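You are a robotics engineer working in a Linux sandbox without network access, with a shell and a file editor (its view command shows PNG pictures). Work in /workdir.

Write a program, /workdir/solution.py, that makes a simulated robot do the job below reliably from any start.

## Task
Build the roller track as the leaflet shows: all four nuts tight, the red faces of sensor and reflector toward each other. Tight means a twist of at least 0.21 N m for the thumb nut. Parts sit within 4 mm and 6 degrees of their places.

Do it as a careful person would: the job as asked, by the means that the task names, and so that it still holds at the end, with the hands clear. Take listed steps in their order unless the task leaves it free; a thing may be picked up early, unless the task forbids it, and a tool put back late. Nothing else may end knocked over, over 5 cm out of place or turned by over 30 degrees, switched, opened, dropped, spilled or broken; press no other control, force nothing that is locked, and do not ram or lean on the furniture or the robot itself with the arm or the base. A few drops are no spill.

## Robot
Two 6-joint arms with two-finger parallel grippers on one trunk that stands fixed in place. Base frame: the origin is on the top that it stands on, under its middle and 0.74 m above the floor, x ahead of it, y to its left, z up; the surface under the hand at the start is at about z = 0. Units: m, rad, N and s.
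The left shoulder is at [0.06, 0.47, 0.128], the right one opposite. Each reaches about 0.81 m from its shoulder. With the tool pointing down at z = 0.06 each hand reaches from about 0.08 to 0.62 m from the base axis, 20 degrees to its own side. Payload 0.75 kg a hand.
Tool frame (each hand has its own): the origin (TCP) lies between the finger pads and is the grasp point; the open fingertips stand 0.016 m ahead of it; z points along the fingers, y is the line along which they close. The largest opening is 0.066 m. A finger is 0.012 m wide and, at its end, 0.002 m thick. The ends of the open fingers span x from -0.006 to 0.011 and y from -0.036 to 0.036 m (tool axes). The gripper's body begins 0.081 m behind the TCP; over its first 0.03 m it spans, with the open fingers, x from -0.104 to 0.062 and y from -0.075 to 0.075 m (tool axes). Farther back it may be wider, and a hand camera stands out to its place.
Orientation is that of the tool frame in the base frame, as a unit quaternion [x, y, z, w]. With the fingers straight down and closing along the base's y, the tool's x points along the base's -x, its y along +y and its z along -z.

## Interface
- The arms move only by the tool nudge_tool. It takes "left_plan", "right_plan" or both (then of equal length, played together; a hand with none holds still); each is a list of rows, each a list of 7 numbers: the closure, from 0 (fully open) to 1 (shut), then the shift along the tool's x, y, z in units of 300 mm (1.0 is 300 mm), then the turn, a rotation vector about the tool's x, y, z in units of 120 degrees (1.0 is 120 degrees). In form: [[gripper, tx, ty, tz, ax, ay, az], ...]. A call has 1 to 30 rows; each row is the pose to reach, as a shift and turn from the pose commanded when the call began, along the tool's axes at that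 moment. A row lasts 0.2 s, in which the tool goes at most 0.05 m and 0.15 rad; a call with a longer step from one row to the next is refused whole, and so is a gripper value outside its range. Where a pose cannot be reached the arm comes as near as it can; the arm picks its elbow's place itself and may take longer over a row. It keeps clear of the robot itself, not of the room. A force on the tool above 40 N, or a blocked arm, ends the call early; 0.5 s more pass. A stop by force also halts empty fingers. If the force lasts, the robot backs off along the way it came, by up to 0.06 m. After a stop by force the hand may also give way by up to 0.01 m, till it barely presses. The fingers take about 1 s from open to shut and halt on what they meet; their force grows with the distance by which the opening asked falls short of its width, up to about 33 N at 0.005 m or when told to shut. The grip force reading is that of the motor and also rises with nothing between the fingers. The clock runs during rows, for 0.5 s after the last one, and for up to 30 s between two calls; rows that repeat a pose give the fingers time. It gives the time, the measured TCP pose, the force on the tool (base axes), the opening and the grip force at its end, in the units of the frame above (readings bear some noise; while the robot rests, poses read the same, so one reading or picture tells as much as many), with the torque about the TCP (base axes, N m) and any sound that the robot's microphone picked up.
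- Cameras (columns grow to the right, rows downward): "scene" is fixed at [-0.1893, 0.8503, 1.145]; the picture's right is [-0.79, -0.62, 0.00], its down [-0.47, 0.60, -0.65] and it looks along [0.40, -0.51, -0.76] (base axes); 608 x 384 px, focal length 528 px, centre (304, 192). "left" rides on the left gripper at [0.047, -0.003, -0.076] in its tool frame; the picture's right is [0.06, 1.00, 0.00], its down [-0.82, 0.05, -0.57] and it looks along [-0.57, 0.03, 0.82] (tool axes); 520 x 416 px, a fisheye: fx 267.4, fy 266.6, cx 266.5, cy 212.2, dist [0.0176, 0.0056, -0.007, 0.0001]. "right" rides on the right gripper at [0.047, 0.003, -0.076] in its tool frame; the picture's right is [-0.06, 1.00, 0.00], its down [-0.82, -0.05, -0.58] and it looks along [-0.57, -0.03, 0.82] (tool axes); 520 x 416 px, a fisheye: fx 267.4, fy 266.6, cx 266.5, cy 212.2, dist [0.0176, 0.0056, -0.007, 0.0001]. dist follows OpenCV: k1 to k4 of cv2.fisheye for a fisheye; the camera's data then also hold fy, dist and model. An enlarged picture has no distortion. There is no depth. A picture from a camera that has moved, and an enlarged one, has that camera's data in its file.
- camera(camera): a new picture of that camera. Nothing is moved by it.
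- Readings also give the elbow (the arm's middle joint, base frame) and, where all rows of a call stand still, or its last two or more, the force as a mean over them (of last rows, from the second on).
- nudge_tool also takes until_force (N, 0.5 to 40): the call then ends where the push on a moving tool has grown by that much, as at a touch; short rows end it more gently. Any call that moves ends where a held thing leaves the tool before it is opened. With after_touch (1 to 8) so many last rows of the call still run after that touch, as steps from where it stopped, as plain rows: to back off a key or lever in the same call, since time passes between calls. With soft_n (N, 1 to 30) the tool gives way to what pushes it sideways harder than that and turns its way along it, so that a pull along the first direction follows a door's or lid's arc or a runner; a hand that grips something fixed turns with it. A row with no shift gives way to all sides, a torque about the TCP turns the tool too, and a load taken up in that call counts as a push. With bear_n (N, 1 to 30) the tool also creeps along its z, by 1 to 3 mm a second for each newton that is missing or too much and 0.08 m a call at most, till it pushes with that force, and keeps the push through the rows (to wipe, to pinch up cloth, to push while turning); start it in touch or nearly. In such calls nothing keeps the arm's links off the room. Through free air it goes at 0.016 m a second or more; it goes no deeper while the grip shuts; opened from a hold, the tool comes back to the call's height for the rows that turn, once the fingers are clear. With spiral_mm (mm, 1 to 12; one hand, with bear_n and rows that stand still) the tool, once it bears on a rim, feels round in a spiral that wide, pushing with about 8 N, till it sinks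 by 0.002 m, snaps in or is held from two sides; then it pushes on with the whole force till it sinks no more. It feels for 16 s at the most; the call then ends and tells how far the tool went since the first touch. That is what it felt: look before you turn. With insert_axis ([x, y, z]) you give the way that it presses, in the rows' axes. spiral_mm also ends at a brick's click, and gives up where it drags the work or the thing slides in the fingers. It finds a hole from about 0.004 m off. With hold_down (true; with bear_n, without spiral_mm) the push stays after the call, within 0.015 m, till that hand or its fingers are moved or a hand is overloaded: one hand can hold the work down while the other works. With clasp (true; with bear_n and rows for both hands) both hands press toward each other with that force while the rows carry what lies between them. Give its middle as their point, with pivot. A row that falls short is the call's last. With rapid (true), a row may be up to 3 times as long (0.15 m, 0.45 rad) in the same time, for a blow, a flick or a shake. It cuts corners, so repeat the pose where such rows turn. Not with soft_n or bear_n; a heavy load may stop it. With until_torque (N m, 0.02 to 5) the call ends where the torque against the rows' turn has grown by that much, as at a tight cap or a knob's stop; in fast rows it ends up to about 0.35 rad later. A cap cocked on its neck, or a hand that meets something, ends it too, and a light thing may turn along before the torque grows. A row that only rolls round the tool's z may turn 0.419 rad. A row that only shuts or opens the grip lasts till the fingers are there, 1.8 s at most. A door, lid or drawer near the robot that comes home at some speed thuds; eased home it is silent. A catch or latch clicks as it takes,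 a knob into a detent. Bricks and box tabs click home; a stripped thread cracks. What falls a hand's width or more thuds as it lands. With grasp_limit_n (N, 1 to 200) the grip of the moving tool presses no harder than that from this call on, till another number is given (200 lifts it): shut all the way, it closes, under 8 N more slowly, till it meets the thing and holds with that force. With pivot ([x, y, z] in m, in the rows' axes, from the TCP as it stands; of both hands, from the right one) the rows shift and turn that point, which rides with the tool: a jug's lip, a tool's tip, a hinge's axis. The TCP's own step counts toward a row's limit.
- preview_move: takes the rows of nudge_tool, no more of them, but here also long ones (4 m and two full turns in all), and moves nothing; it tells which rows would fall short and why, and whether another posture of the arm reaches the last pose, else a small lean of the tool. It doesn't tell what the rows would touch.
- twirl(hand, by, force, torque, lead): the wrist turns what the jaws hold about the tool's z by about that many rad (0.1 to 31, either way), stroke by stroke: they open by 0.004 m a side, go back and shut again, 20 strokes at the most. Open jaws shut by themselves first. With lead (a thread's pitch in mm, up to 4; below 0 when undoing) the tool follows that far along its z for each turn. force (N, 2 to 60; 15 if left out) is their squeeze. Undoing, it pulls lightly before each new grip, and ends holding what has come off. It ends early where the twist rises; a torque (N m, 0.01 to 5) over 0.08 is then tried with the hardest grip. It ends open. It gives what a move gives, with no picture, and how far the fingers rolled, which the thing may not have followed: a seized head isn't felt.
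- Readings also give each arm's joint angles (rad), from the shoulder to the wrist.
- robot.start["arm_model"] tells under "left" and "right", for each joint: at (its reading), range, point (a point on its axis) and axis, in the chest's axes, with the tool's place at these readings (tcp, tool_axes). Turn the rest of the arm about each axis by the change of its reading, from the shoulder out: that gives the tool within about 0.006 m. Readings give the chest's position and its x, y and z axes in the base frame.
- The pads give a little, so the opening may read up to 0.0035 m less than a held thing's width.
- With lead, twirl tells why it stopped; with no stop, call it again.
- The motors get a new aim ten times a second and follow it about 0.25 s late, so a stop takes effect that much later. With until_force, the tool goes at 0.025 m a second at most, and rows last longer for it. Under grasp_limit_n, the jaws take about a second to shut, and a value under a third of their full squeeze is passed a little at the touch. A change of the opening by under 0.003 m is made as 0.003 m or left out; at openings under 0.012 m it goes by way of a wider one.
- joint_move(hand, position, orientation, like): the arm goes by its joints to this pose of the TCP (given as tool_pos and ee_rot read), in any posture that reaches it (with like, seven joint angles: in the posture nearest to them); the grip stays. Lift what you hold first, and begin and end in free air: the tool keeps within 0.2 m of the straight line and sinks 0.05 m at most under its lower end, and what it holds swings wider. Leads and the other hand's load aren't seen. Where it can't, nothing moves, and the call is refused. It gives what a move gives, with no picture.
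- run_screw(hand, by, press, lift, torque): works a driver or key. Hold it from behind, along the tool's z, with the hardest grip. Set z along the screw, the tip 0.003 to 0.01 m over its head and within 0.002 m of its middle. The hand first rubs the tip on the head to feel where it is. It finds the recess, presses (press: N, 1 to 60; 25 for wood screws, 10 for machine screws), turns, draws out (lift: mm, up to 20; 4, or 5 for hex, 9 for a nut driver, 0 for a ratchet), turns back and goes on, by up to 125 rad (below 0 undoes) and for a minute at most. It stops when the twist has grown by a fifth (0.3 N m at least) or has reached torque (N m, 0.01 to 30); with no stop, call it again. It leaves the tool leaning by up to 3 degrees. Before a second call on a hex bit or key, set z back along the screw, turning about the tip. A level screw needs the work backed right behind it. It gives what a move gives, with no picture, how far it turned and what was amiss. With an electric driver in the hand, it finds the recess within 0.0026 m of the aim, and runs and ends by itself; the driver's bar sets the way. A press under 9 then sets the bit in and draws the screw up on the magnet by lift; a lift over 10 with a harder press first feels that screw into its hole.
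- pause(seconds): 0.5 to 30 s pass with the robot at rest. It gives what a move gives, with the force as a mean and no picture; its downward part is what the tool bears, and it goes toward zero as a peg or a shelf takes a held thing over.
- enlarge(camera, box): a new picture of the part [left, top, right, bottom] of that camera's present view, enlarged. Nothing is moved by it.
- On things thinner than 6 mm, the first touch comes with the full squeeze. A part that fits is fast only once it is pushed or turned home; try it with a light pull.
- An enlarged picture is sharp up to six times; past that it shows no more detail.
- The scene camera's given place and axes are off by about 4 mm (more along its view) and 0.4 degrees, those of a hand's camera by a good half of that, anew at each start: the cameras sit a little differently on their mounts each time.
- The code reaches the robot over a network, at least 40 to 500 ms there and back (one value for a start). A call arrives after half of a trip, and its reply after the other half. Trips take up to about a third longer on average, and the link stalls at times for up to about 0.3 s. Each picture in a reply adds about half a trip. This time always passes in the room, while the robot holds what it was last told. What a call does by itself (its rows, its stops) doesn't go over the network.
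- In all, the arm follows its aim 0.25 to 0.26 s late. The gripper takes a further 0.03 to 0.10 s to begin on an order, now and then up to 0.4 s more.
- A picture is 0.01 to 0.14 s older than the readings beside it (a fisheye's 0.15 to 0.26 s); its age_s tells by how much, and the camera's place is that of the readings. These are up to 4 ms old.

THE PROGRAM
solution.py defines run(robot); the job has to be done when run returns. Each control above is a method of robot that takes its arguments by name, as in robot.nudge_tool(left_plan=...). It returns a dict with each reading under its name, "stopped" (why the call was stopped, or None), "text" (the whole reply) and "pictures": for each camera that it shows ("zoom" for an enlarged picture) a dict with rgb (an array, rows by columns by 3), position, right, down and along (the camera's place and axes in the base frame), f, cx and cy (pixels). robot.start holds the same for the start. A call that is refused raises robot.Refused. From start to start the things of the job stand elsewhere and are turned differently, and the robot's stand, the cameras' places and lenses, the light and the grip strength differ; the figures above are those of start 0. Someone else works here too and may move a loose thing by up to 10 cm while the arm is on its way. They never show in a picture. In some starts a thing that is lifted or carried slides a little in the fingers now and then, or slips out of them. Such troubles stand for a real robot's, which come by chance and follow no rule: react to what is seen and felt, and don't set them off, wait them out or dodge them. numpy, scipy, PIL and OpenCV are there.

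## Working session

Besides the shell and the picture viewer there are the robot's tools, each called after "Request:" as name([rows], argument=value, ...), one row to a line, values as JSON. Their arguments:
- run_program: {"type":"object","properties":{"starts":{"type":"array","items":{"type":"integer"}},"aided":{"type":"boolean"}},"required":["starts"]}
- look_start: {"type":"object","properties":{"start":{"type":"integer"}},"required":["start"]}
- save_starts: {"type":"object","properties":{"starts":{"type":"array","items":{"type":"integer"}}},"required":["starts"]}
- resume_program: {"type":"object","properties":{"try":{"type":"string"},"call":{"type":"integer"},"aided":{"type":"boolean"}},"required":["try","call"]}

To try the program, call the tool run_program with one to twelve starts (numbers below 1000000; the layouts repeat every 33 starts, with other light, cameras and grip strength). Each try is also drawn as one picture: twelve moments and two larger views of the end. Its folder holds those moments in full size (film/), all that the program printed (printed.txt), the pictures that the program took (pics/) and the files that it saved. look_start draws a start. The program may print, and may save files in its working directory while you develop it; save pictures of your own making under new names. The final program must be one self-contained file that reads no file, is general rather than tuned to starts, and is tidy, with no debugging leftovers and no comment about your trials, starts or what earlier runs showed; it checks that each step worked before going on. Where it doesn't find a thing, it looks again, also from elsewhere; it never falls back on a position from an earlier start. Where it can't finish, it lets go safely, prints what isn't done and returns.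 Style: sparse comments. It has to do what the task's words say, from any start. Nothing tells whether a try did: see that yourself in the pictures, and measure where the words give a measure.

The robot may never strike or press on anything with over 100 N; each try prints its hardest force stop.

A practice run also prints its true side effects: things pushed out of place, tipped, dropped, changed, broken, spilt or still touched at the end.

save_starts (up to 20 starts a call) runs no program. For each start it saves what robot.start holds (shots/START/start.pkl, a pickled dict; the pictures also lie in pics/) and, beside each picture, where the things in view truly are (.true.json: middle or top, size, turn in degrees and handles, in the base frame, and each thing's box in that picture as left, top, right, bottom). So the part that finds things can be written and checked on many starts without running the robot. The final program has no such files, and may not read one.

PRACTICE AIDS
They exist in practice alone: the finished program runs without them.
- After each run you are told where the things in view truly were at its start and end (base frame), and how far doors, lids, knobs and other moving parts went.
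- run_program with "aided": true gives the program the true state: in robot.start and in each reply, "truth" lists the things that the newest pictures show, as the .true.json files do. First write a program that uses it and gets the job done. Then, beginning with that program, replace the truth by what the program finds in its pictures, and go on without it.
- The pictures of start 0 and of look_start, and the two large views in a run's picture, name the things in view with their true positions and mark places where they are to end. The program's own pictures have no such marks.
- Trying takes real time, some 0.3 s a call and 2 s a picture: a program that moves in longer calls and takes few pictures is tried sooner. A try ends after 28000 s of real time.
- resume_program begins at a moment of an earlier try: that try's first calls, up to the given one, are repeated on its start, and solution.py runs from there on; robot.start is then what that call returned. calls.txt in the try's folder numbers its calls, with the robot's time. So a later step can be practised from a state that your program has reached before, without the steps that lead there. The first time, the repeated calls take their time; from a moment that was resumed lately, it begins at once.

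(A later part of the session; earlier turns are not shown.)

```bash
cd /workdir; cat src/g_job.py
```

```text
# ------------------------------------------------------------------ the job

# How far below the mouth of its seat a part is checked on its way down, and the offsets (mm) with which it is tried.
LEVELS = {"rail": (0.007, 0.018, 0.04, 0.08), "strip": (0.007, 0.017, 0.08), "roller": (0.007, 0.017, 0.08), "brake roller": (0.007, 0.017, 0.08),
          "nut": (0.005,), "end stop": (0.007, 0.08), "sensor": (0.007, 0.08), "reflector": (0.007, 0.08)}
TRIES = ((0, 0), (0, 0), (0, 0), (1.2, 0), (-1.2, 0), (0, 0), (2.4, 0), (-2.4, 0), (0, 1.1), (0, -1.1), (1.2, 0), (-1.2, 0), (3.6, 0), (-3.6, 0), (2.4, 0), (-2.4, 0))
TIGHT, SNUG = 0.36, 0.16


class Lost(Failed):
    """A part is not where it was taken to be."""

    def __init__(self, part, why="is not where it should be"):
        super().__init__("the %s %s" % (part.kind, why))
        self.part = part


def note(*words):
    pass


class Job:
    def __init__(self, robot):
        self.robot = robot
        self.arms = [Arm(robot, "left"), Arm(robot, "right")]
        self.calibration = Calibration(self.arms)
        self.seats = seats()
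        self.cell = self.taken = self.current = self.lost = None
        self.ghosts = []
        self.rng = np.random.default_rng(0)

    # ---- moving and looking

    def other(self, arm):
        return self.arms[arm is self.arms[0]]

    def space(self, arm, without=None):
        return Space(self.cell, arm, self.other(arm), arm.held[0] if arm.held else without)

    def move(self, arm, path, opening=None, **options):
        stopped = arm.follow(path, opening, **options)
        if stopped:
            raise Failed("the %s arm was stopped: %s" % (arm.name, stopped))
        miss = log6(inv(forward(arm.side, path[-1])) @ forward(arm.side, arm.q))
        if options.get("free", True) and (norm(miss[:3]) > 0.02 or norm(miss[3:]) > 0.12):
            raise Failed("the %s arm fell short" % arm.name)

    def travel(self, arm, T, opening=None):
        """Goes to T through free air."""
        goal = arm.solve(T)
        load = apply(inv(arm.held[1]), arm.held[0].points) if arm.held else None
        route = None if goal is None else self.space(arm).route(arm.q, goal, max(arm.opening, opening or 0), load)
        if route is None:
            raise Failed("there is no free way for the %s arm" % arm.name)
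        path = [q for a, b in zip([arm.q] + route, route) for q in arm.sweep(a, b)]
        self.move(arm, path, opening, rest=2)

    def park(self, arm):
        T = hover(0.3, 0.45 * arm.side, 0.26)
        if norm(arm.tool[:3, 3] - T[:3, 3]) > 0.03:
            self.travel(arm, T)

    def withdraw(self, arm):
        """Lifts the hand with its load straight up, as far as it is among things."""
        points = apply(inv(arm.held[1]), arm.held[0].points) if arm.held else TIP[None]
        inward = unit((shoulder(arm.side) - arm.tool[:3, 3]) * [1, 1, 0])
        for _ in range(8):
            goals = [pose(0.02 * UP + pull * inward) @ arm.tool for pull in (0, 0.008, 0.02, -0.015)]
            goals = [T for T in goals if arm.solve(T) is not None]
            if apply(arm.tool, points)[:, 2].min() > CRUISE - 0.01 or not goals:
                break
            arm.follow(arm.line(goals[0], 0.01), free=False)

    def nearest(self, point):
        return min(self.arms, key=lambda arm: norm(shoulder(arm.side) - point))

    def look(self, arm):
        return View(arm, self.robot.camera(camera=arm.name)["pictures"][arm.name])

    def look_from(self, arm, poses):
        """A view from the first of the poses that the arm can get to, or None."""
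        space = self.space(arm)
        for T in poses:
            q = arm.solve(T, 0.03)
            if q is not None and space.clearance(q, MAX_OPENING) > 0.015 and space.route(arm.q, q, MAX_OPENING):
                self.travel(arm, T, MAX_OPENING)
                return self.look(arm)
        return None

    def scan(self, points, count, earlier=()):
        """Up to count new views, each from where it shows most of the points that are not well seen yet."""
        boxes = self.cell.leaflet_boxes() + [box for part in self.cell.parts if part.fitted for box in part.boxes()]
        views, last = [], None
        for _ in range(count):
            need = np.prod([1 - 0.8 * showing(view, view.tool, points, boxes) for view in [*earlier, *views]] + [np.ones(len(points))], axis=0)
            options = []
            for point, arm in itertools.product(self.rng.choice(points, 120, p=need / need.sum()), self.arms):
                heading = np.arctan2(*(point - shoulder(arm.side))[1::-1])
                turn, tilt, distance = self.rng.uniform((-1.8, -0.25, 0.2), (1.8, 0.6, 0.36))
                T = hover(*point, heading + turn, tilt) @ pose(-CAMERA - distance * np.array([-0.15, 0, 1]))
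                if T[2, 3] > 0.13 and arm.solve(T, 0.03) is not None:
                    options.append((need @ showing(arm.open_view, T, points, boxes) * (1.4 if arm is last else 1), arm, T))
            options.sort(key=lambda option: -option[0])
            for arm in dict.fromkeys(arm for _, arm, _ in options):
                self.park(self.other(arm))
                view = self.look_from(arm, [T for _, other, T in options if other is arm][:40])
                if view:
                    views, last = views + [view], arm
                    break
        return views

    # ---- getting to know the cell

    def find_plate(self):
        views = [View(arm, self.robot.start["pictures"][arm.name]) for arm in self.arms]
        for x, y in ((0.31, 0.14), (0.3, 0.25), (0.25, 0.15)):
            for arm in self.arms:
                self.move(arm, arm.sweep(arm.q, arm.solve(hover(x, y * arm.side, 0.27))), MAX_OPENING, rest=2)
                arm.open_view = self.look(arm)
                views.append(arm.open_view)
                arm.bench = bench_colour([view.rgb for view in views if view.arm is arm])
            for view in views[:-5:-1]:
                self.calibration.add(view)
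            if self.calibration.records:
                return views
        raise Failed("the base plate was not found")

    def calibrate(self, arm):
        """Views of the plate from many postures."""
        views, s = [], arm.side
        for dx, dy, z, yaw, tilt in ((-0.03, 0.1, 0.2, -90, 8), (0.015, 0.1, 0.14, -130, 0), (-0.07, 0.06, 0.14, -45, 0),
                                     (-0.05, 0.05, 0.15, 30, 0), (-0.12, 0.1, 0.2, 0, -10), (-0.02, 0.08, 0.17, -20, 20)):
            x, y = self.calibration.x[:2]
            view = self.look_from(arm, [hover(x + dx, y - 0.03 + s * (dy + extra), z, np.radians(yaw) * s, np.radians(tilt))
                                        for extra in np.arange(0, 0.4, 0.02)])
            if view:
                self.calibration.add(view)
                views.append(view)
        return views

    def overview(self, arm):
        """Views of the arm's half of the bench."""
        x, y = self.calibration.x[:2]
        views = []
        for dx, dy, z, tilt in ((-0.17, 0.17, 0.27, 0), (0, 0.2, 0.27, 0), (0.11, 0.22, 0.31, 10), (0.14, 0.42, 0.3, 8), (0, 0.42, 0.28, 0), (-0.14, 0.42, 0.28, 0)):
            shifts = [d for e in np.arange(0, 0.4, 0.02) for d in ((0, e), (e, 0), (-e, 0))]
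            views.append(self.look_from(arm, [hover(max(x + dx, 0.17) + ex, y + arm.side * (dy + ey), z, 0, np.radians(tilt)) for ex, ey in shifts]))
        self.park(arm)
        return [view for view in views if view]

    def survey(self):
        views = self.find_plate()
        self.cell = Cell(self.calibration.plate)
        self.cell.leaflet = shift(self.cell.plate[0, 3] + 0.11, self.cell.plate[1, 3] - 0.05)
        self.park(self.arms[1])
        for arm in self.arms:
            views += self.calibrate(arm) + self.overview(arm)
        for view in views:
            view.update()
        self.cell = Cell(self.calibration.plate)
        self.cell.find_furniture(views)
        self.locate(views)
        if any(map(self.cell.missing, COUNTS)):
            self.locate(views + self.scan(self.ground(), 8, views))
        self.cell.find_clutter()

    def ground(self):
        """Points all over the bench where a loose part may lie."""
        return self.cell.grid.at(0.02)[::9, ::9][self.cell.open_ground()[::9, ::9] > 0.5]

    def candidates(self, kind, views, mask, toppled):
        found = [part for lie in (lies(kind) if toppled else [0]) for part in self.cell.detect(kind, lie, views, self.cell.missing(kind), mask)]
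        note("  candidates", kind, *["%d:%.2f(%.3f,%.3f)" % (p.lie, p.belief, *p.middle[:2]) for p in sorted(found, key=lambda p: -p.belief)[:6]])
        return distinct(found, self.cell.parts, DOUBTFUL)

    def locate(self, views, again=False):
        """Adds the missing parts that the views show. Doubtful ones, and all that are found again, get a close look first."""
        cell = self.cell
        for kind in filter(cell.missing, COUNTS):
            for part in self.candidates(kind, views, cell.open_ground(), again)[:cell.missing(kind) + 2]:
                if cell.missing(kind) and not any(part.overlaps(other) for other in cell.parts + self.ghosts):
                    seen, close = [part], []
                    if again or part.belief < SURE:
                        close = self.scan(apply(part.T, part.points), 2)
                        seen = self.candidates(kind, close, cell.footprint(part.boxes(), 0.025) * cell.open_ground(), again) if close else seen
                    if seen and seen[0].belief > LIKELY:
                        part = seen[0]
                        part.faced, part.refound = part.faced or face(part, views + close, cell.boxes()), again
                        cell.parts.append(part)
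                        note("found", part.kind, part.lie, np.round(part.middle, 3), round(part.belief, 2))
                    else:
                        self.ghosts.append(part)

    def search(self, kind, place=None):
        """Looks for a missing part: first round the place where it was, then all over the bench."""
        views, ground, self.ghosts = [], self.ground(), []
        rounds = [(ground, 7), (ground, 7)]
        if place is not None:
            rounds[:0] = [(ground[norm((ground - place)[:, :2]) < radius], 2) for radius in (0.13, 0.22)]
        for points, count in rounds:
            if self.cell.missing(kind) and len(points):
                views += self.scan(points, count, views)
                self.locate(views, again=True)

    # ---- taking and setting down

    def fit(self, part, views, prior):
        starts = [part.T @ rot_z(a) for a in (np.arange(-1, 3) * PI / 12 if part.kind == "nut" else [0.0])]
        fits = [Fit(views, part.edges, T, prior + wobble(views[-1], T), (9, 6, 4, 2.5), self.cell.boxes(part)) for T in starts]
        return max(fits, key=lambda fit: fit.merit)

    def refine(self, part, views, distance):
        """Updates the pose of a part at rest from views. False if the last one doesn't show it there."""
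        def quality(fit):
            return max(part.evidence(fit), fit.score) * (fit.support > 6)
        fit = self.fit(part, views[-1:], resting(part, distance, min(0.15, distance / part.high[0]), 0.0015))
        note("refine", part.kind, fit.seen, round(fit.score, 2), round(part.evidence(fit), 2), np.round(log6(inv(part.T) @ fit.T) * 1e3, 1))
        if quality(fit) < 0.45:
            wide = resting(part, 0.008, min(0.3, 0.008 / part.high[0]))
            moved = max((Fit(views[-1:], part.edges, part.T, wide + wobble(views[-1], part.T), (9, 6, 4, 2.5), self.cell.boxes(part), part.T @ exp6(step))
                         for step in self.rng.multivariate_normal(np.zeros(6), wide, 24)), key=lambda fit: fit.merit)
            note("  wide", moved.seen, round(quality(moved), 2), np.round(log6(inv(part.T) @ moved.T) * 1e3, 1))
            if quality(moved) > max(quality(fit) + 0.2, 0.5):
                fit = moved
        if quality(fit) < (0.15 if part.refound or distance < 0.002 else 0.28):
            return False
        part.T = fit.T
        if len(views) > 1:
            part.T = self.fit(part, views, resting(part, 0.003, 0.02)).T
            note("  joint", np.round(log6(inv(fit.T) @ part.T) * 1e3, 1), round(part.T[2, 3] * 1e3, 1))
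        return True

    def read_face(self, part):
        """Looks at a part from the side to tell which way it faces."""
        arm = self.nearest(part.middle)
        self.park(self.other(arm))
        for distance, sides in ((0.07, (-1, 1)), (0.1, (1, -1)), (0.13, (-1, 1))):
            poses = [planar(*part.T[:2, 3], 0, yaw_of(part.T) + side * PI / 2 + turn) @ hover(-distance - part.lie * 0.02, 0, z, 0, tilt)
                     for tilt in (0, 0.3, 0.6) for turn in (0, 0.6, -0.6) for side in sides for z in (0.13 - 0.03 * (part.lie > 0), 0.17)]
            view = self.look_from(arm, poses)
            if view and self.refine(part, [view], 0.003) and face(part, [view], self.cell.boxes(part)):
                return True
        return False

    def way_to(self, arm, part, grip):
        way = reach(self.space(arm, part), part, part.T, grip, leans=LEANS + (0.35, -0.35) * part.round)
        if way is None:
            raise Failed("the %s can't be gripped as planned" % part.kind)
        return way

    def take(self, move):
        arm, part, grip = move.arm, move.part, move.grip
        self.current = move
        part.tried.append((arm, grip))
        self.park(self.other(arm))
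        # A long part is first seen from over its near end, which fixes both its place and its height.
        back = unit(move.take.top[:3, 0] * [1, 1, 0]) * max(0, grip.load[:, 0].max() - 0.06)
        views = [self.look_from(arm, [pose(k * (back + 0.3 * norm(back) * UP)) @ move.take.top for k in (1, 0.7, 0.4)]) if norm(back) > 0 else None]
        if views[0] is None:
            self.travel(arm, move.take.top, MAX_OPENING)
            views = [self.look(arm)]
        if not self.refine(part, views, 0.003):
            raise Lost(part)
        way = self.way_to(arm, part, grip)
        if norm((way.top - arm.tool)[:3, 3]) > 0.01:
            self.travel(arm, way.top)
        self.move(arm, arm.line(shift(z=way.rise) @ way.T), way.opening + 0.012, rest=2)
        if not self.refine(part, (views if part.size[0] > 0.15 else []) + [self.look(arm)], 0.0015):
            raise Lost(part)
        way = move.take = self.way_to(arm, part, grip)
        self.move(arm, arm.line(shift(z=way.rise - 0.004) @ way.T), way.opening, rest=2)
        self.move(arm, arm.line(way.T, 0.015), rest=2)
        error = log6(inv(way.T) @ arm.tool)
        arm.grip(0.0)
        note("grip", np.round(error * 1e3, 1), np.round(log6(inv(way.T) @ arm.tool) * 1e3, 1), arm.opening)
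        if not grip.holds(arm.opening):
            self.let_go(arm, way)
            raise Lost(part)
        self.taken, move.origin = grip.T @ exp6(error * [1, 0, 1, 0, 1, 0]), part.T
        arm.held = part, self.taken
        self.move(arm, arm.line(shift(z=way.rise) @ way.T, 0.02))
< truncated lines 282-319 >
...lf.move(arm, arm.line(goal, 0.03 if z > 0 else 0.006), free=z > 0, rest=2)
        part.T = self.cell.lay(part, arm.tool @ inv(arm.held[1]))
        if part.round:
            arm.grip(move.grip.width + 0.003, rows=10)
        self.let_go(arm, way)

    # ---- fitting

    def sight(self, move):
        """Measures the held part and the plate in one view. Gives the pose that the part is to get, in that view's terms."""
        view, plate = self.in_hand(move.arm), self.cell.plate
        fit = Fit([view], plate_edges, plate, wobble(view, plate, 0.001, 0.003), (5, 3, 2), self.cell.boxes())
        note("  plate", fit.seen, round(fit.score, 2), np.round(((fit.T @ inv(plate) @ move.T)[:3, 3] - move.T[:3, 3]) * 1e3, 1))
        return fit.T @ inv(plate) @ move.T if fit.support > 20 and fit.score > 0.5 else move.T

    def enter(self, move, offset, drifts, feel):
        """Lowers the held part from above its seat, level by level. False if it hangs; where it landed then goes into drifts."""
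        arm, part = move.arm, move.part
        depth = move.seat.mouth - move.T[2, 3]
        ends = np.outer([1, -1], [0.9 * part.high[0], 0, 0])
        self.move(arm, arm.line(shift(z=depth + 0.02) @ move.T @ arm.held[1]), free=False, rest=2)
        goal = self.sight(move)

        def target(z):
            return shift(z=z) @ goal @ offset @ arm.held[1], inv(arm.held[1])[:3, 3], max(0.03, part.high[0])
        arm.approach(*target(depth + 0.003))
        note("  above", np.round(apply(inv(shift(z=depth) @ goal) @ arm.tool @ inv(arm.held[1]), ends) - ends, 4).ravel() * 1e3)
        for level in LEVELS[part.kind]:
            z = max(depth - level, -0.001)
            for push in range(3):
                if arm.creep(*target(z)):
                    return False
                if feel:
                    arm.feel_down()
                goal = self.sight(move)
                height = apply(inv(goal) @ part.T, ends)[:, 2].max()
                note("  level", level, np.round(apply(inv(shift(z=z) @ goal) @ part.T, ends) - ends, 4).ravel() * 1e3, arm.force, "felt" * feel)
                drift = log6(inv(goal @ offset) @ part.T) * [1, 1, 0, 0, 0, 1]
                if feel:
                    return height < 0.006
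                if part.kind == "nut" and self.catch_thread(arm, shift(z=NUT_RUN) @ goal):
                    return True
                if part.kind != "nut" and height < max(z, 0) + (0.0035 if z > 0 else 0.002 * (push + 1)):
                    break
                if part.kind == "nut" or height > depth - 0.0025:
                    drifts.append(drift)
                    return False
                if push == 2 or height > z + 0.008:
                    return False
        return True

    def insert(self, move):
        arm, seat = move.arm, move.seat
        self.carry(move, move.put)
        drifts = [np.zeros(6)]
        for i, (x, y) in enumerate(TRIES):
            if self.enter(move, shift(x / 1000, y / 1000) @ exp6(-np.mean(drifts, axis=0)), drifts, seat.mouth == PIN_TOP and i % 3 > 0):
                break
        else:
            raise Failed("the %s doesn't go into its place" % seat.name)
        if seat.kind == "strip":
            self.settle(move)
        self.occupy(move)
        self.let_go(arm, move.put)
        self.confirm(arm, seat)

    def settle(self, move):
        """Wipes a strip outward against the studs, so that it doesn't stay on the end of a roller."""
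        arm, part = move.arm, move.part
        outward = unit((move.T - self.cell.plate)[:3, 3] * [1, 1, 0])
        goal = self.sight(move)
        for way in (0.0015, 0.003, 0.0045):
            self.move(arm, arm.line(pose(way * outward - 0.0015 * UP) @ goal @ arm.held[1]), free=False, rest=2)
            goal = self.sight(move)
            ends = apply(inv(goal) @ part.T, np.outer([1, -1], [0.1, 0, 0]))
            note("  settle", np.round(ends * 1e3, 1).ravel(), arm.force)
            if ends[:, 2].max() < 0.002:
                break

    def occupy(self, move):
        part, seat = move.part, move.seat
        part.T = self.cell.plate @ min(seat.poses(), key=lambda T: norm(log6(inv(self.cell.plate @ T) @ move.T)))
        part.T = shift(z=NUT_RUN * (part.kind == "nut")) @ part.T
        part.fitted, seat.part = True, part

    def catch_thread(self, arm, T):
        """Gives the nut on the stud's tip a first turn. True if it then stands a light pull."""
        grip = arm.held[1]
        self.move(arm, arm.arc(shift(z=-0.001) @ T, grip, 0, max(min(self.space(arm).stroke(T, grip), 2.0), 0.4)), free=False)
        before = arm.tool
        self.move(arm, arm.line(shift(z=0.009) @ before, 0.004), free=False)
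        note("  pull up", np.round((arm.tool - before)[:3, 3] * 1e3, 1), arm.force)
        return arm.tool[2, 3] - before[2, 3] < 0.0061

    def confirm(self, arm, seat):
        """Checks that the part just let go sits in its seat. If it doesn't, it counts as a loose part again."""
        part, seated = seat.part, seat.part.T
        view, best = self.look(arm), None
        for turn in (None, 0.0, 1.2):
            if turn is not None:
                view = self.look_from(arm, [planar(*seated[:2, 3], 0, a) @ hover(-back, 0, 0.17, 0, tilt) for tilt in (0, 0.3, 0.6)
                                            for back in (0.02, 0.06) for a in turn - arm.side * np.array([0.8, 0.2, 1.4, -0.4])])
            if view:
                near, far = self.fit(part, [view], resting(part, 0.0015, 0.01 + 0.1 * (part.kind == "nut"))), self.fit(part, [view], spread(*[0.006] * 3, 1e-3, 0.08, 0.08))
                fit = far if far.merit > near.merit + 0.1 * near.seen + 2 else near
                off = norm(apply(fit.T, part.points) - apply(seated, part.points)).max() if part.kind != "nut" else norm(fit.T[:3, 3] - seated[:3, 3])
                note("confirm", part.kind, near.seen, round(near.score, 2), round(far.score, 2), fit is far, np.round(log6(inv(seated) @ fit.T) * 1e3, 1))
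                if fit.score > 0.35 and fit.support > 14 and off < 0.004:
                    break
                best = fit if fit.score > (best.score if best else 0.4) else best
        else:
            part.fitted, seat.part = False, None
            if best is None:
                raise Lost(part)
            part.T = best.T
            raise Failed("the %s doesn't sit right" % seat.name)
        if part.kind in HOUSINGS and self.read_face(part) and part.T[:3, 1] @ seated[:3, 1] < 0:
            part.fitted, seat.part = False, None
            raise Failed("the %s faces the wrong way" % seat.name)
        seat.done = part.kind != "nut"

    def stroke(self, arm, T, grip, span, slowly, wary):
        """Turns the gripped nut from T and goes back with open fingers. Gives the angle turned and the twist met."""
        if slowly:
            twists = [0.0]
            for angle in np.arange(0.04, min(span, 0.9), 0.04):
                step = arm.arc(T, grip, angle, angle)[0] - arm.arc(T, grip, 0, angle - 0.04)[-1]
                stopped = arm.send([arm.command + step] * 2)
                twists.append(arm.twist)
                if stopped or min(twists[-2:]) > TIGHT or (angle > 0.22 and max(twists[-2:]) < 0.15):
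                    break
            twist = np.minimum(twists[1:], twists[:-1]).max()
            note("    pull", np.round(np.array(twists) * 100))
        else:
            twist = SNUG if arm.follow(arm.arc(T, grip, 0, span), free=False, until_torque=0.14 if wary else 0.3) else arm.twist
        angle = wrap(yaw_of(T) - yaw_of(arm.tool @ inv(grip)) - 1) + 1
        note("  stroke", round(angle, 2), round(twist, 2), arm.opening, arm.force, np.round(((arm.tool @ inv(grip))[:3, 3] - T[:3, 3]) * 1e3, 1))
        arm.grip(NUT_OPENING)
        self.move(arm, arm.arc(T, grip, angle, 0))
        return angle, twist

    def screw(self, seat):
        """Runs a nut down its stud and pulls it tight."""
        part = seat.part
        plans = [(plan, arm) for arm in self.arms for plan in [Space(self.cell, arm, without=part).strokes(shift(z=NUT_RUN) @ self.cell.plate @ seat.T)] if plan]
        if not plans:
            raise Failed("there is no room to turn " + seat.name)
        (_, T, grip, span, way), arm = max(plans, key=lambda option: option[0][0])
        note("  screw", arm.name, "tilt", round(np.degrees(np.arccos(-grip[2, 2]))), "span", span)
        self.park(self.other(arm))
        self.travel(arm, way.top, MAX_OPENING)
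        if self.refine(part, [self.look(arm)], 0.0015):
            T = shift(*part.T[:2, 3] - T[:2, 3]) @ T
        self.move(arm, arm.line(shift(z=0.02) @ T @ grip), NUT_OPENING, rest=2)
        self.move(arm, arm.line(T @ grip, 0.01), rest=2)
        slowly, pulls = False, 0
        for _ in range(int(130 / span)):
            arm.grip(0.0)
            if abs(arm.opening - NUT_WIDTH) > 0.005:
                raise Failed("the grip on %s missed" % seat.name)
            if seat.turned > 55 and not slowly:  # it spins below its thread: lift it to the thread's start
                seat.turned = 0.0
            down = min(seat.turned * PITCH / (2 * PI), NUT_RUN)
            angle, twist = self.stroke(arm, shift(z=-down) @ T, grip, span, slowly, seat.turned > 30)
            part.T = shift(z=NUT_RUN - down) @ self.cell.plate @ seat.T
            pulls += slowly and twist > 0.8 * TIGHT
            seat.done = slowly and (twist > TIGHT or pulls >= 3)
            seat.turned, slowly = seat.turned + max(angle, 0.3), twist >= SNUG
            if seat.done:
                break
        note("  turned", seat.turned)
        self.let_go(arm, way)
        if not seat.done:
            raise Failed("%s doesn't get tight" % seat.name)

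    # ---- the steps

    def carry_out(self, move):
        note("==", move.arm.name, move.part.kind, "->", move.seat.name if move.seat else np.round(move.T[:2, 3], 3), round(move.cost, 1),
             "tilt", round(np.degrees(np.arccos(-move.grip.T[2, 2]))))
        self.take(move)
        if move.seat:
            self.insert(move)
        else:
            self.put_down(move, move.T, move.put)

    def stand_up(self, first, second):
        """Passes a toppled part from one hand to the other in mid-air; the second hand sets it down upright."""
        giver, taker, lying, part, hold = first.arm, second.arm, first.part, second.part, second.grip
        note("== stand up", giver.name, lying.kind, lying.lie, np.round(first.grip.T[:3, 3], 3), np.round(hold.T[:3, 3], 3), np.round(second.T[:2, 3], 2))
        self.take(first)
        self.travel(giver, first.T @ giver.held[1])
        self.in_hand(giver)
        part.T, opening = lying.T @ lying.upright, hold.width + 0.016
        self.travel(taker, part.T @ hold.T @ shift(z=-0.08), MAX_OPENING)
        for back in (0.045, 0.0):
            fit = Fit([self.look(taker)], part.edges, part.T, spread(*[0.002] * 3, *[0.02] * 3), (12, 7, 4, 2.5), arm_boxes(giver, giver.q, giver.opening))
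            note("  offered", fit.seen, round(fit.score, 2), np.round(log6(inv(part.T) @ fit.T) * 1e3, 1))
            part.T = fit.T if fit.score > 0.4 else part.T
            self.move(taker, taker.line(part.T @ hold.T @ shift(z=-back), 0.015), opening if back == 0 else None, rest=2)
        taker.grip(0.0)
        if not hold.holds(taker.opening):
            taker.grip(opening)
            self.move(taker, taker.line(taker.tool @ shift(z=-0.08)))
            self.park(taker)
            raise Failed("the %s wasn't taken over" % part.kind)
        giver.grip(first.grip.width + 0.012)
        giver.held, taker.held, self.taken, self.current = None, (part, hold.T), hold.T, second
        self.cell.parts[self.cell.parts.index(lying)] = part
        self.move(giver, giver.line(giver.tool @ shift(z=-0.06), 0.015), free=False)
        part.T = taker.tool @ inv(hold.T)
        self.park(giver)
        self.in_hand(taker)
        self.put_down(second, second.T, second.put)

    def step(self, seat):
        """Does the next thing that brings the seat nearer to being done."""
        if seat.part:
            return self.screw(seat) if seat.kind == "nut" else self.confirm(self.current.arm, seat)
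        planner = Planner(self.cell, self.arms, self.seats)
        parts = [part for part in self.cell.parts if part.kind == seat.kind and not part.fitted]
        for part in parts:
            part.faced = part.faced or self.read_face(part)
            if not part.faced:
                raise Lost(part)
            moves = part.lie and planner.handover(part)
            if moves:
                return self.stand_up(*moves)
        move = planner.clearing() or planner.next_move([part for part in parts if not part.lie], seat)
        if move:
            return self.carry_out(move)
        if self.cell.missing(seat.kind):
            self.search(seat.kind)
            raise Failed("a %s was not in sight" % seat.kind)
        raise Lost(min(parts, key=lambda part: part.belief), "can't be got at")

    def empty_hands(self):
        """Gets the hands empty and clear after a step went wrong."""
        move = self.current
        for arm in self.arms:
            if arm.held and not move.grip.holds(arm.opening):
                move.part.T, arm.held = arm.tool @ inv(arm.held[1]), None
                if move.seat and norm((move.part.T - move.T)[:2, 3]) < 0.01:
                    self.occupy(move)
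                else:
                    self.lost = move.part
            if not arm.held and arm.closure > 0.9:
                arm.grip(max(arm.opening, move.grip.width) + 0.012)
            self.withdraw(arm)
            if arm.held:
                self.put_down(move, move.origin, move.take)

    def recover(self):
        """Empties the hands and looks for a part that got lost."""
        self.empty_hands()
        if self.lost:
            lost, self.lost = self.lost, None
            self.cell.parts.remove(lost)
            self.search(lost.kind, lost.middle)

    def build(self):
        for seat in self.seats:
            problem, setbacks = None, 0
            while not seat.done:
                try:
                    checkpoint(self)
                    if problem:
                        self.recover()
                    problem = None
                    self.step(seat)
                except Failed as failure:
                    note("FAILED", failure)
                    problem, setbacks = failure, setbacks + 1
                    self.lost = getattr(failure, "part", self.lost)
                    if setbacks > 6:
                        raise

    def finish(self):
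        """Sets down what is still held and takes both hands clear."""
        self.lost = None
        steps = [self.empty_hands] + [functools.partial(self.park, arm) for arm in self.arms]
        for step in steps if self.cell else []:
            try:
                step()
            except Failed as failure:
                print("While clearing up:", failure)
```

```bash
cd /workdir; sed -n 280,322p src/g_job.py; cat src/a_base.py
```

```text
        arm.held = part, self.taken
        self.move(arm, arm.line(shift(z=way.rise) @ way.T, 0.02))
        self.move(arm, arm.line(way.top), rest=2)
        self.in_hand(arm)

    def let_go(self, arm, way):
        arm.grip(way.opening)
        arm.held = None
        self.move(arm, arm.line(shift(z=way.rise) @ arm.tool, 0.02), free=False)
        self.move(arm, arm.line(way.top), MAX_OPENING, rest=2)

    def in_hand(self, arm):
        """Measures how the part lies in the fingers."""
        if not self.current.grip.holds(arm.opening):
            raise Failed("the %s has slipped" % arm.held[0].kind)
        (part, held), view = arm.held, self.look(arm)
        fit, slid = in_fingers(part, self.taken, view, held)
        note("in hand", part.kind, fit.seen, round(fit.score, 2), "SLID" * slid, np.round(log6(self.taken @ inv(view.tool) @ fit.T) * 1e3, 1))
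        if fit.score > 0.3:
            arm.held = part, inv(fit.T) @ view.tool
            self.taken = arm.held[1] if slid else self.taken
        part.T = view.tool @ inv(arm.held[1])
        return view

    def carry(self, move, way):
        """Brings the part over a place."""
        arm = move.arm
        T = way.top @ inv(move.grip.T) @ arm.held[1]
        self.travel(arm, T if arm.solve(T, 0.02) is not None and move.seat else way.top)

    def put_down(self, move, T, way):
        """Sets the held part on the bench at T."""
        arm, part = move.arm, move.part
        self.carry(move, way)
        for z in (0.012, -0.0015):
            self.in_hand(arm)
            goal = shift(z=z) @ way.T @ inv(move.grip.T) @ arm.held[1]
            if arm.solve(goal) is None:
                goal = shift(z=z + T[2, 3] - apply(way.T @ inv(arm.held[1]), part.points)[:, 2].min()) @ way.T
            self.move(arm, arm.line(goal, 0.03 if z > 0 else 0.006), free=z > 0, rest=2)
        part.T = self.cell.lay(part, arm.tool @ inv(arm.held[1]))
        if part.round:
            arm.grip(move.grip.width + 0.003, rows=10)
"""Builds the roller track: the arms calibrate themselves on the base plate, find the parts and fit them in order."""
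import copy
import functools
import itertools

import cv2
import numpy as np
from scipy.optimize import nnls
from scipy.spatial.transform import Rotation

PI = np.pi
UP = np.array([0.0, 0.0, 1.0])


class Failed(Exception):
    """A step that could not be done."""


# ---------------------------------------------------------------- geometry

def pose(p=(0, 0, 0), R=None):
    T = np.eye(4)
    T[:3, 3] = p
    if R is not None:
        T[:3, :3] = R
    return T


def shift(x=0.0, y=0.0, z=0.0):
    return pose((x, y, z))


def rot_x(a):
    c, s = np.cos(a), np.sin(a)
    return np.array([[1, 0, 0, 0], [0, c, -s, 0], [0, s, c, 0], [0, 0, 0, 1.0]])


def rot_y(a):
    c, s = np.cos(a), np.sin(a)
    return np.array([[c, 0, s, 0], [0, 1, 0, 0], [-s, 0, c, 0], [0, 0, 0, 1.0]])


def rot_z(a):
    c, s = np.cos(a), np.sin(a)
    return np.array([[c, -s, 0, 0], [s, c, 0, 0], [0, 0, 1, 0], [0, 0, 0, 1.0]])


def planar(x, y, z, yaw):
    return shift(x, y, z) @ rot_z(yaw)


def inv(T):
    R = T[:3, :3].T
    return pose(-R @ T[:3, 3], R)


def apply(T, P):
    return np.asarray(P) @ T[:3, :3].T + T[:3, 3]


def exp6(v):
    return pose(v[:3], cv2.Rodrigues(np.array(v[3:6], float))[0])


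def log6(T):
    return np.r_[T[:3, 3], Rotation.from_matrix(T[:3, :3]).as_rotvec()]


def blend(A, B, t):
    return A @ exp6(log6(inv(A) @ B) * t)


def yaw_of(T):
    return np.arctan2(T[1, 0], T[0, 0])


def wrap(a, period=2 * PI):
    return (a + period / 2) % period - period / 2


def norm(v):
    return np.linalg.norm(v, axis=-1)


def unit(v):
    return v / (norm(v)[..., None] + 1e-12)


def lattice(low, high, step):
    return np.array(list(itertools.product(*[np.linspace(a, b, int((b - a) / step) + 2) for a, b, step in np.broadcast(low, high, step)])))


# -------------------------------------------------------------- kinematics

UPPER, CRANK, FORE, HAND, MAX_OPENING = 0.3, 0.05955, 0.3, 0.1998, 0.066
Q_LOW = np.array([-3.0, -1.7, 0.76, -2.0, 0.15, -2.95])
Q_HIGH = np.array([3.0, 1.2, 2.95, 2.0, 2.14, 2.95])


def shoulder(side):
    return np.array([0.06, 0.47 * side, 0.128])


def forward(side, q):
    T = pose(shoulder(side)) @ rot_z(-side * q[0]) @ rot_y(q[1]) @ shift(CRANK, 0, UPPER) @ rot_y(q[2])
    return T @ shift(z=FORE) @ rot_z(-side * q[3]) @ rot_y(q[4]) @ rot_z(-side * q[5]) @ shift(z=HAND)


def inverse(side, T):
    w = T[:3, 3] - T[:3, 2] * HAND - shoulder(side)
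    heading, r = np.arctan2(w[1], w[0]), np.hypot(w[0], w[1])
    upper, crank = np.hypot(UPPER, CRANK), np.arctan2(CRANK, UPPER)
    c = (w @ w - upper ** 2 - FORE ** 2) / (2 * upper * FORE)
    if abs(c) > 1:
        return None
    bend = np.arccos(c)
    q1 = np.arctan2(r, w[2]) - np.arctan2(FORE * np.sin(bend), upper + FORE * c) - crank
    M = (rot_z(heading) @ rot_y(q1 + bend + crank)).T @ pose(R=T[:3, :3])
    return np.array([-side * heading, q1, bend + crank, -side * np.arctan2(M[1, 2], M[0, 2]),
                     np.arccos(np.clip(M[2, 2], -1, 1)), -side * np.arctan2(M[2, 1], -M[2, 0])])


def jacobian(f, x, step=1e-5):
    y = f(x)
    return np.array([(f(x + step * e) - y) / step for e in np.eye(len(x))]).T


def friction(q):
    """Middle and half width of the band in which a joint's command may lie while the joint rests."""
    lever = CRANK * np.cos(q[1]) + UPPER * np.sin(q[1]) + FORE * np.sin(q[1] + q[2]) + 0.06 * np.sin(q[1] + q[2] + q[4])
    return (np.array([0, 0.002 - 0.04 * lever, -0.009, 0, 0, 0]),
            np.array([0.003, 0.001 + 0.027 * lever, 0.007, 0.0025, 0.004, 0.003]))


class Arm:
    """One arm. Its poses are true poses: the readings corrected by the calibrated joint offsets."""

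    def __init__(self, robot, name):
        self.robot, self.name = robot, name
        self.side = 1 if name == "left" else -1
        self.offsets = np.zeros(6)
        self.mount = np.zeros(6)
        self.closure = 0.0
        self.held = None
        self.bench = self.open_view = None
        self.sense = self.aim = None
        self.read(robot.start)
        self.relax()

    def read(self, reply):
        self.read_pose = pose(reply[self.name + "_tool_pos"], Rotation.from_quat(reply[self.name + "_ee_rot"]).as_matrix())
        q = np.delete(reply[self.name + "_joint angles"], 2)
        error = lambda x: log6(inv(self.read_pose) @ forward(self.side, x)) * [1, 1, 1, 0.15, 0.15, 0.15]
        J = jacobian(error, q)
        self.q = q - np.linalg.solve(J.T @ J + 0.03 * np.eye(6), J.T @ error(q))
        self.opening = reply[self.name + "_opening"]
        self.force = np.array(reply[self.name + "_contact_force"])  # DEV
        self.twist = -self.read_pose[:3, 2] @ reply[self.name + "_moment"]

    @property
    def tool(self):
        return forward(self.side, self.q + self.offsets)

    def solve(self, T, margin=0.0):
        q = inverse(self.side, T)
        if q is None:
            return None
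        q = q - self.offsets
        return q if np.all(q > Q_LOW + margin) and np.all(q < Q_HIGH - margin) else None

    def send(self, commands, opening=None, **options):
        """Plays joint commands as rows; steps too long for a row are divided."""
        if opening is not None:
            self.closure = float(np.clip(1 - opening / MAX_OPENING, 0, 1))
        rows, last = [], self.command
        for q in commands:
            q = np.clip(q, Q_LOW - 0.05, Q_HIGH + 0.04)
            step = log6(inv(forward(self.side, last)) @ forward(self.side, q))
            n = int(max(norm(step[:3]) / 0.046, norm(step[3:]) / 0.138)) + 1
            rows += [last + (q - last) * (i + 1) / n for i in range(n)]
            last = q
        for k in range(0, len(rows), 30):
            start = inv(forward(self.side, self.command))
            plan = [[self.closure, *(log6(start @ forward(self.side, q)) / ([0.3] * 3 + [2 * PI / 3] * 3)).tolist()] for q in rows[k:k + 30]]
            try:
                reply = self.robot.nudge_tool(**{self.name + "_plan": plan}, **options)
            except self.robot.Refused as refusal:
                raise Failed("a move was refused: %s" % refusal)
            self.command = rows[k:k + 30][-1]
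            self.read(reply)
            if reply["stopped"]:
                self.relax()
                return reply["stopped"]
        return None

    def follow(self, path, opening=None, free=True, rest=1, **options):
        """Runs through joint targets, leading each joint by its friction. With free, nothing is expected to be touched."""
        middle, band = friction(self.q)
        lead = np.clip((self.command - self.q - middle) / band, -1, 1)
        commands, last, before = [], self.q, self.q
        for q in path:
            turned = np.abs(q - last) > 0.0007
            lead = np.where(turned, np.sign(q - last), lead)
            last = np.where(turned, q, last)
            middle, band = friction(q)
            commands.append(last + middle + lead * band)
        commands += commands[-1:] * rest
        stopped = self.send(commands, opening, **options)
        if free and not stopped:
            middle, band = friction(self.q)
            moved = np.abs(self.q - before) > 0.002
            slack = np.clip((self.command - self.q - middle) / band, -1, 1)
            self.command = self.q + middle + band * np.where(moved, lead, slack)
        return stopped

    def line(self, T, step=0.03):
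        """Joint targets along the straight way to T, easing in and out."""
        start = self.tool
        way = log6(inv(start) @ T)
        n = int(max(norm(way[:3]) / step, norm(way[3:]) / 0.09) * 1.3) + 1
        return self.through([blend(start, T, ease((i + 1) / n)) for i in range(n)])

    def through(self, poses):
        path = [self.solve(T, -0.05) for T in poses]
        if any(q is None for q in path) or np.abs(np.diff(path + path[-1:], axis=0)).max() > 1:
            raise Failed("a pose is out of the %s arm's reach" % self.name)
        return path

    def sweep(self, q0, q1):
        """Joint targets from q0 to q1, evenly in the joints."""
        poses = [forward(self.side, q0 + (q1 - q0) * t) for t in np.linspace(0, 1, 5)]
        steps = np.array([log6(inv(a) @ b) for a, b in zip(poses, poses[1:])])
        n = int(4 * max(norm(steps[:, :3]).max() / 0.04, norm(steps[:, 3:]).max() / 0.125) * 1.25) + 1
        return [q0 + (q1 - q0) * ease((i + 1) / n) for i in range(n)]

    def arc(self, T, grip, a, b):
        """Joint targets that turn a thing held at T clockwise about its upright axis, from the angle a to b."""
        n = int(abs(b - a) / 0.13 * 1.25) + 1
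        return self.through([T @ rot_z(-a - (b - a) * ease((i + 1) / n)) @ grip for i in range(n)])

    def approach(self, T, point, lever):
        """Comes down to T with each joint turning one way only, so that its friction stays the same."""
        goal, above = self.through([T, shift(z=0.01) @ T])
        rise = above - goal
        self.sense = np.where(rise > 0, -1, 1)
        back = -self.sense * np.maximum(np.abs(rise), 0.008)
        stopped = self.follow([goal + k * back for k in (1.8, 1.8, 1.5, 1.2, 1.0)])
        self.aim = self.q
        for k in (0.5, 0.2, 0.0):
            stopped = stopped or self.creep(forward(self.side, goal + k * back + self.offsets), point, lever)
        return stopped

    def creep(self, T, point, lever):
        """Goes on toward T as the approach did. Most of all, it keeps a point of the tool and the yaw in line."""
        goal, = self.through([T])

        def error(q):
            tool = forward(self.side, q + self.offsets)
            turn = log6(tool @ inv(T))[3:]
            return np.r_[apply(tool, point) * [1, 1, 0.35], turn * [0.05, 0.05, lever], 0.02 * q]
        J = jacobian(error, goal)
        change = self.sense * nnls(J * self.sense, J @ (goal - self.aim))[0]
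        n = int(norm(T[:3, 3] - self.tool[:3, 3]) / 0.004) + 2
        stopped = self.send([self.command + change * min(1, (i + 1) / n) for i in range(n + 1)])
        self.aim = 0.4 * (self.aim + change) + 0.6 * self.q
        return stopped

    def grip(self, opening, rows=2):
        self.send([self.command] * rows, opening)

    def feel_down(self):
        """Presses lightly downward and feels round till the held thing sinks."""
        self.send([self.command] * 2, bear_n=6, spiral_mm=4, insert_axis=(-self.read_pose[2, :3]).tolist())
        self.relax()

    def relax(self):
        """Takes the command to lie amid the friction band, as after a control that moved the tool by itself."""
        self.command = self.q + friction(self.q)[0]


def ease(t):
    """Progress that speeds up in the first fifth of the time and slows down in the last."""
    if t < 0.2:
        return t * t / 0.32
    return 1 - (1 - t) ** 2 / 0.32 if t > 0.8 else (t - 0.1) / 0.8
```

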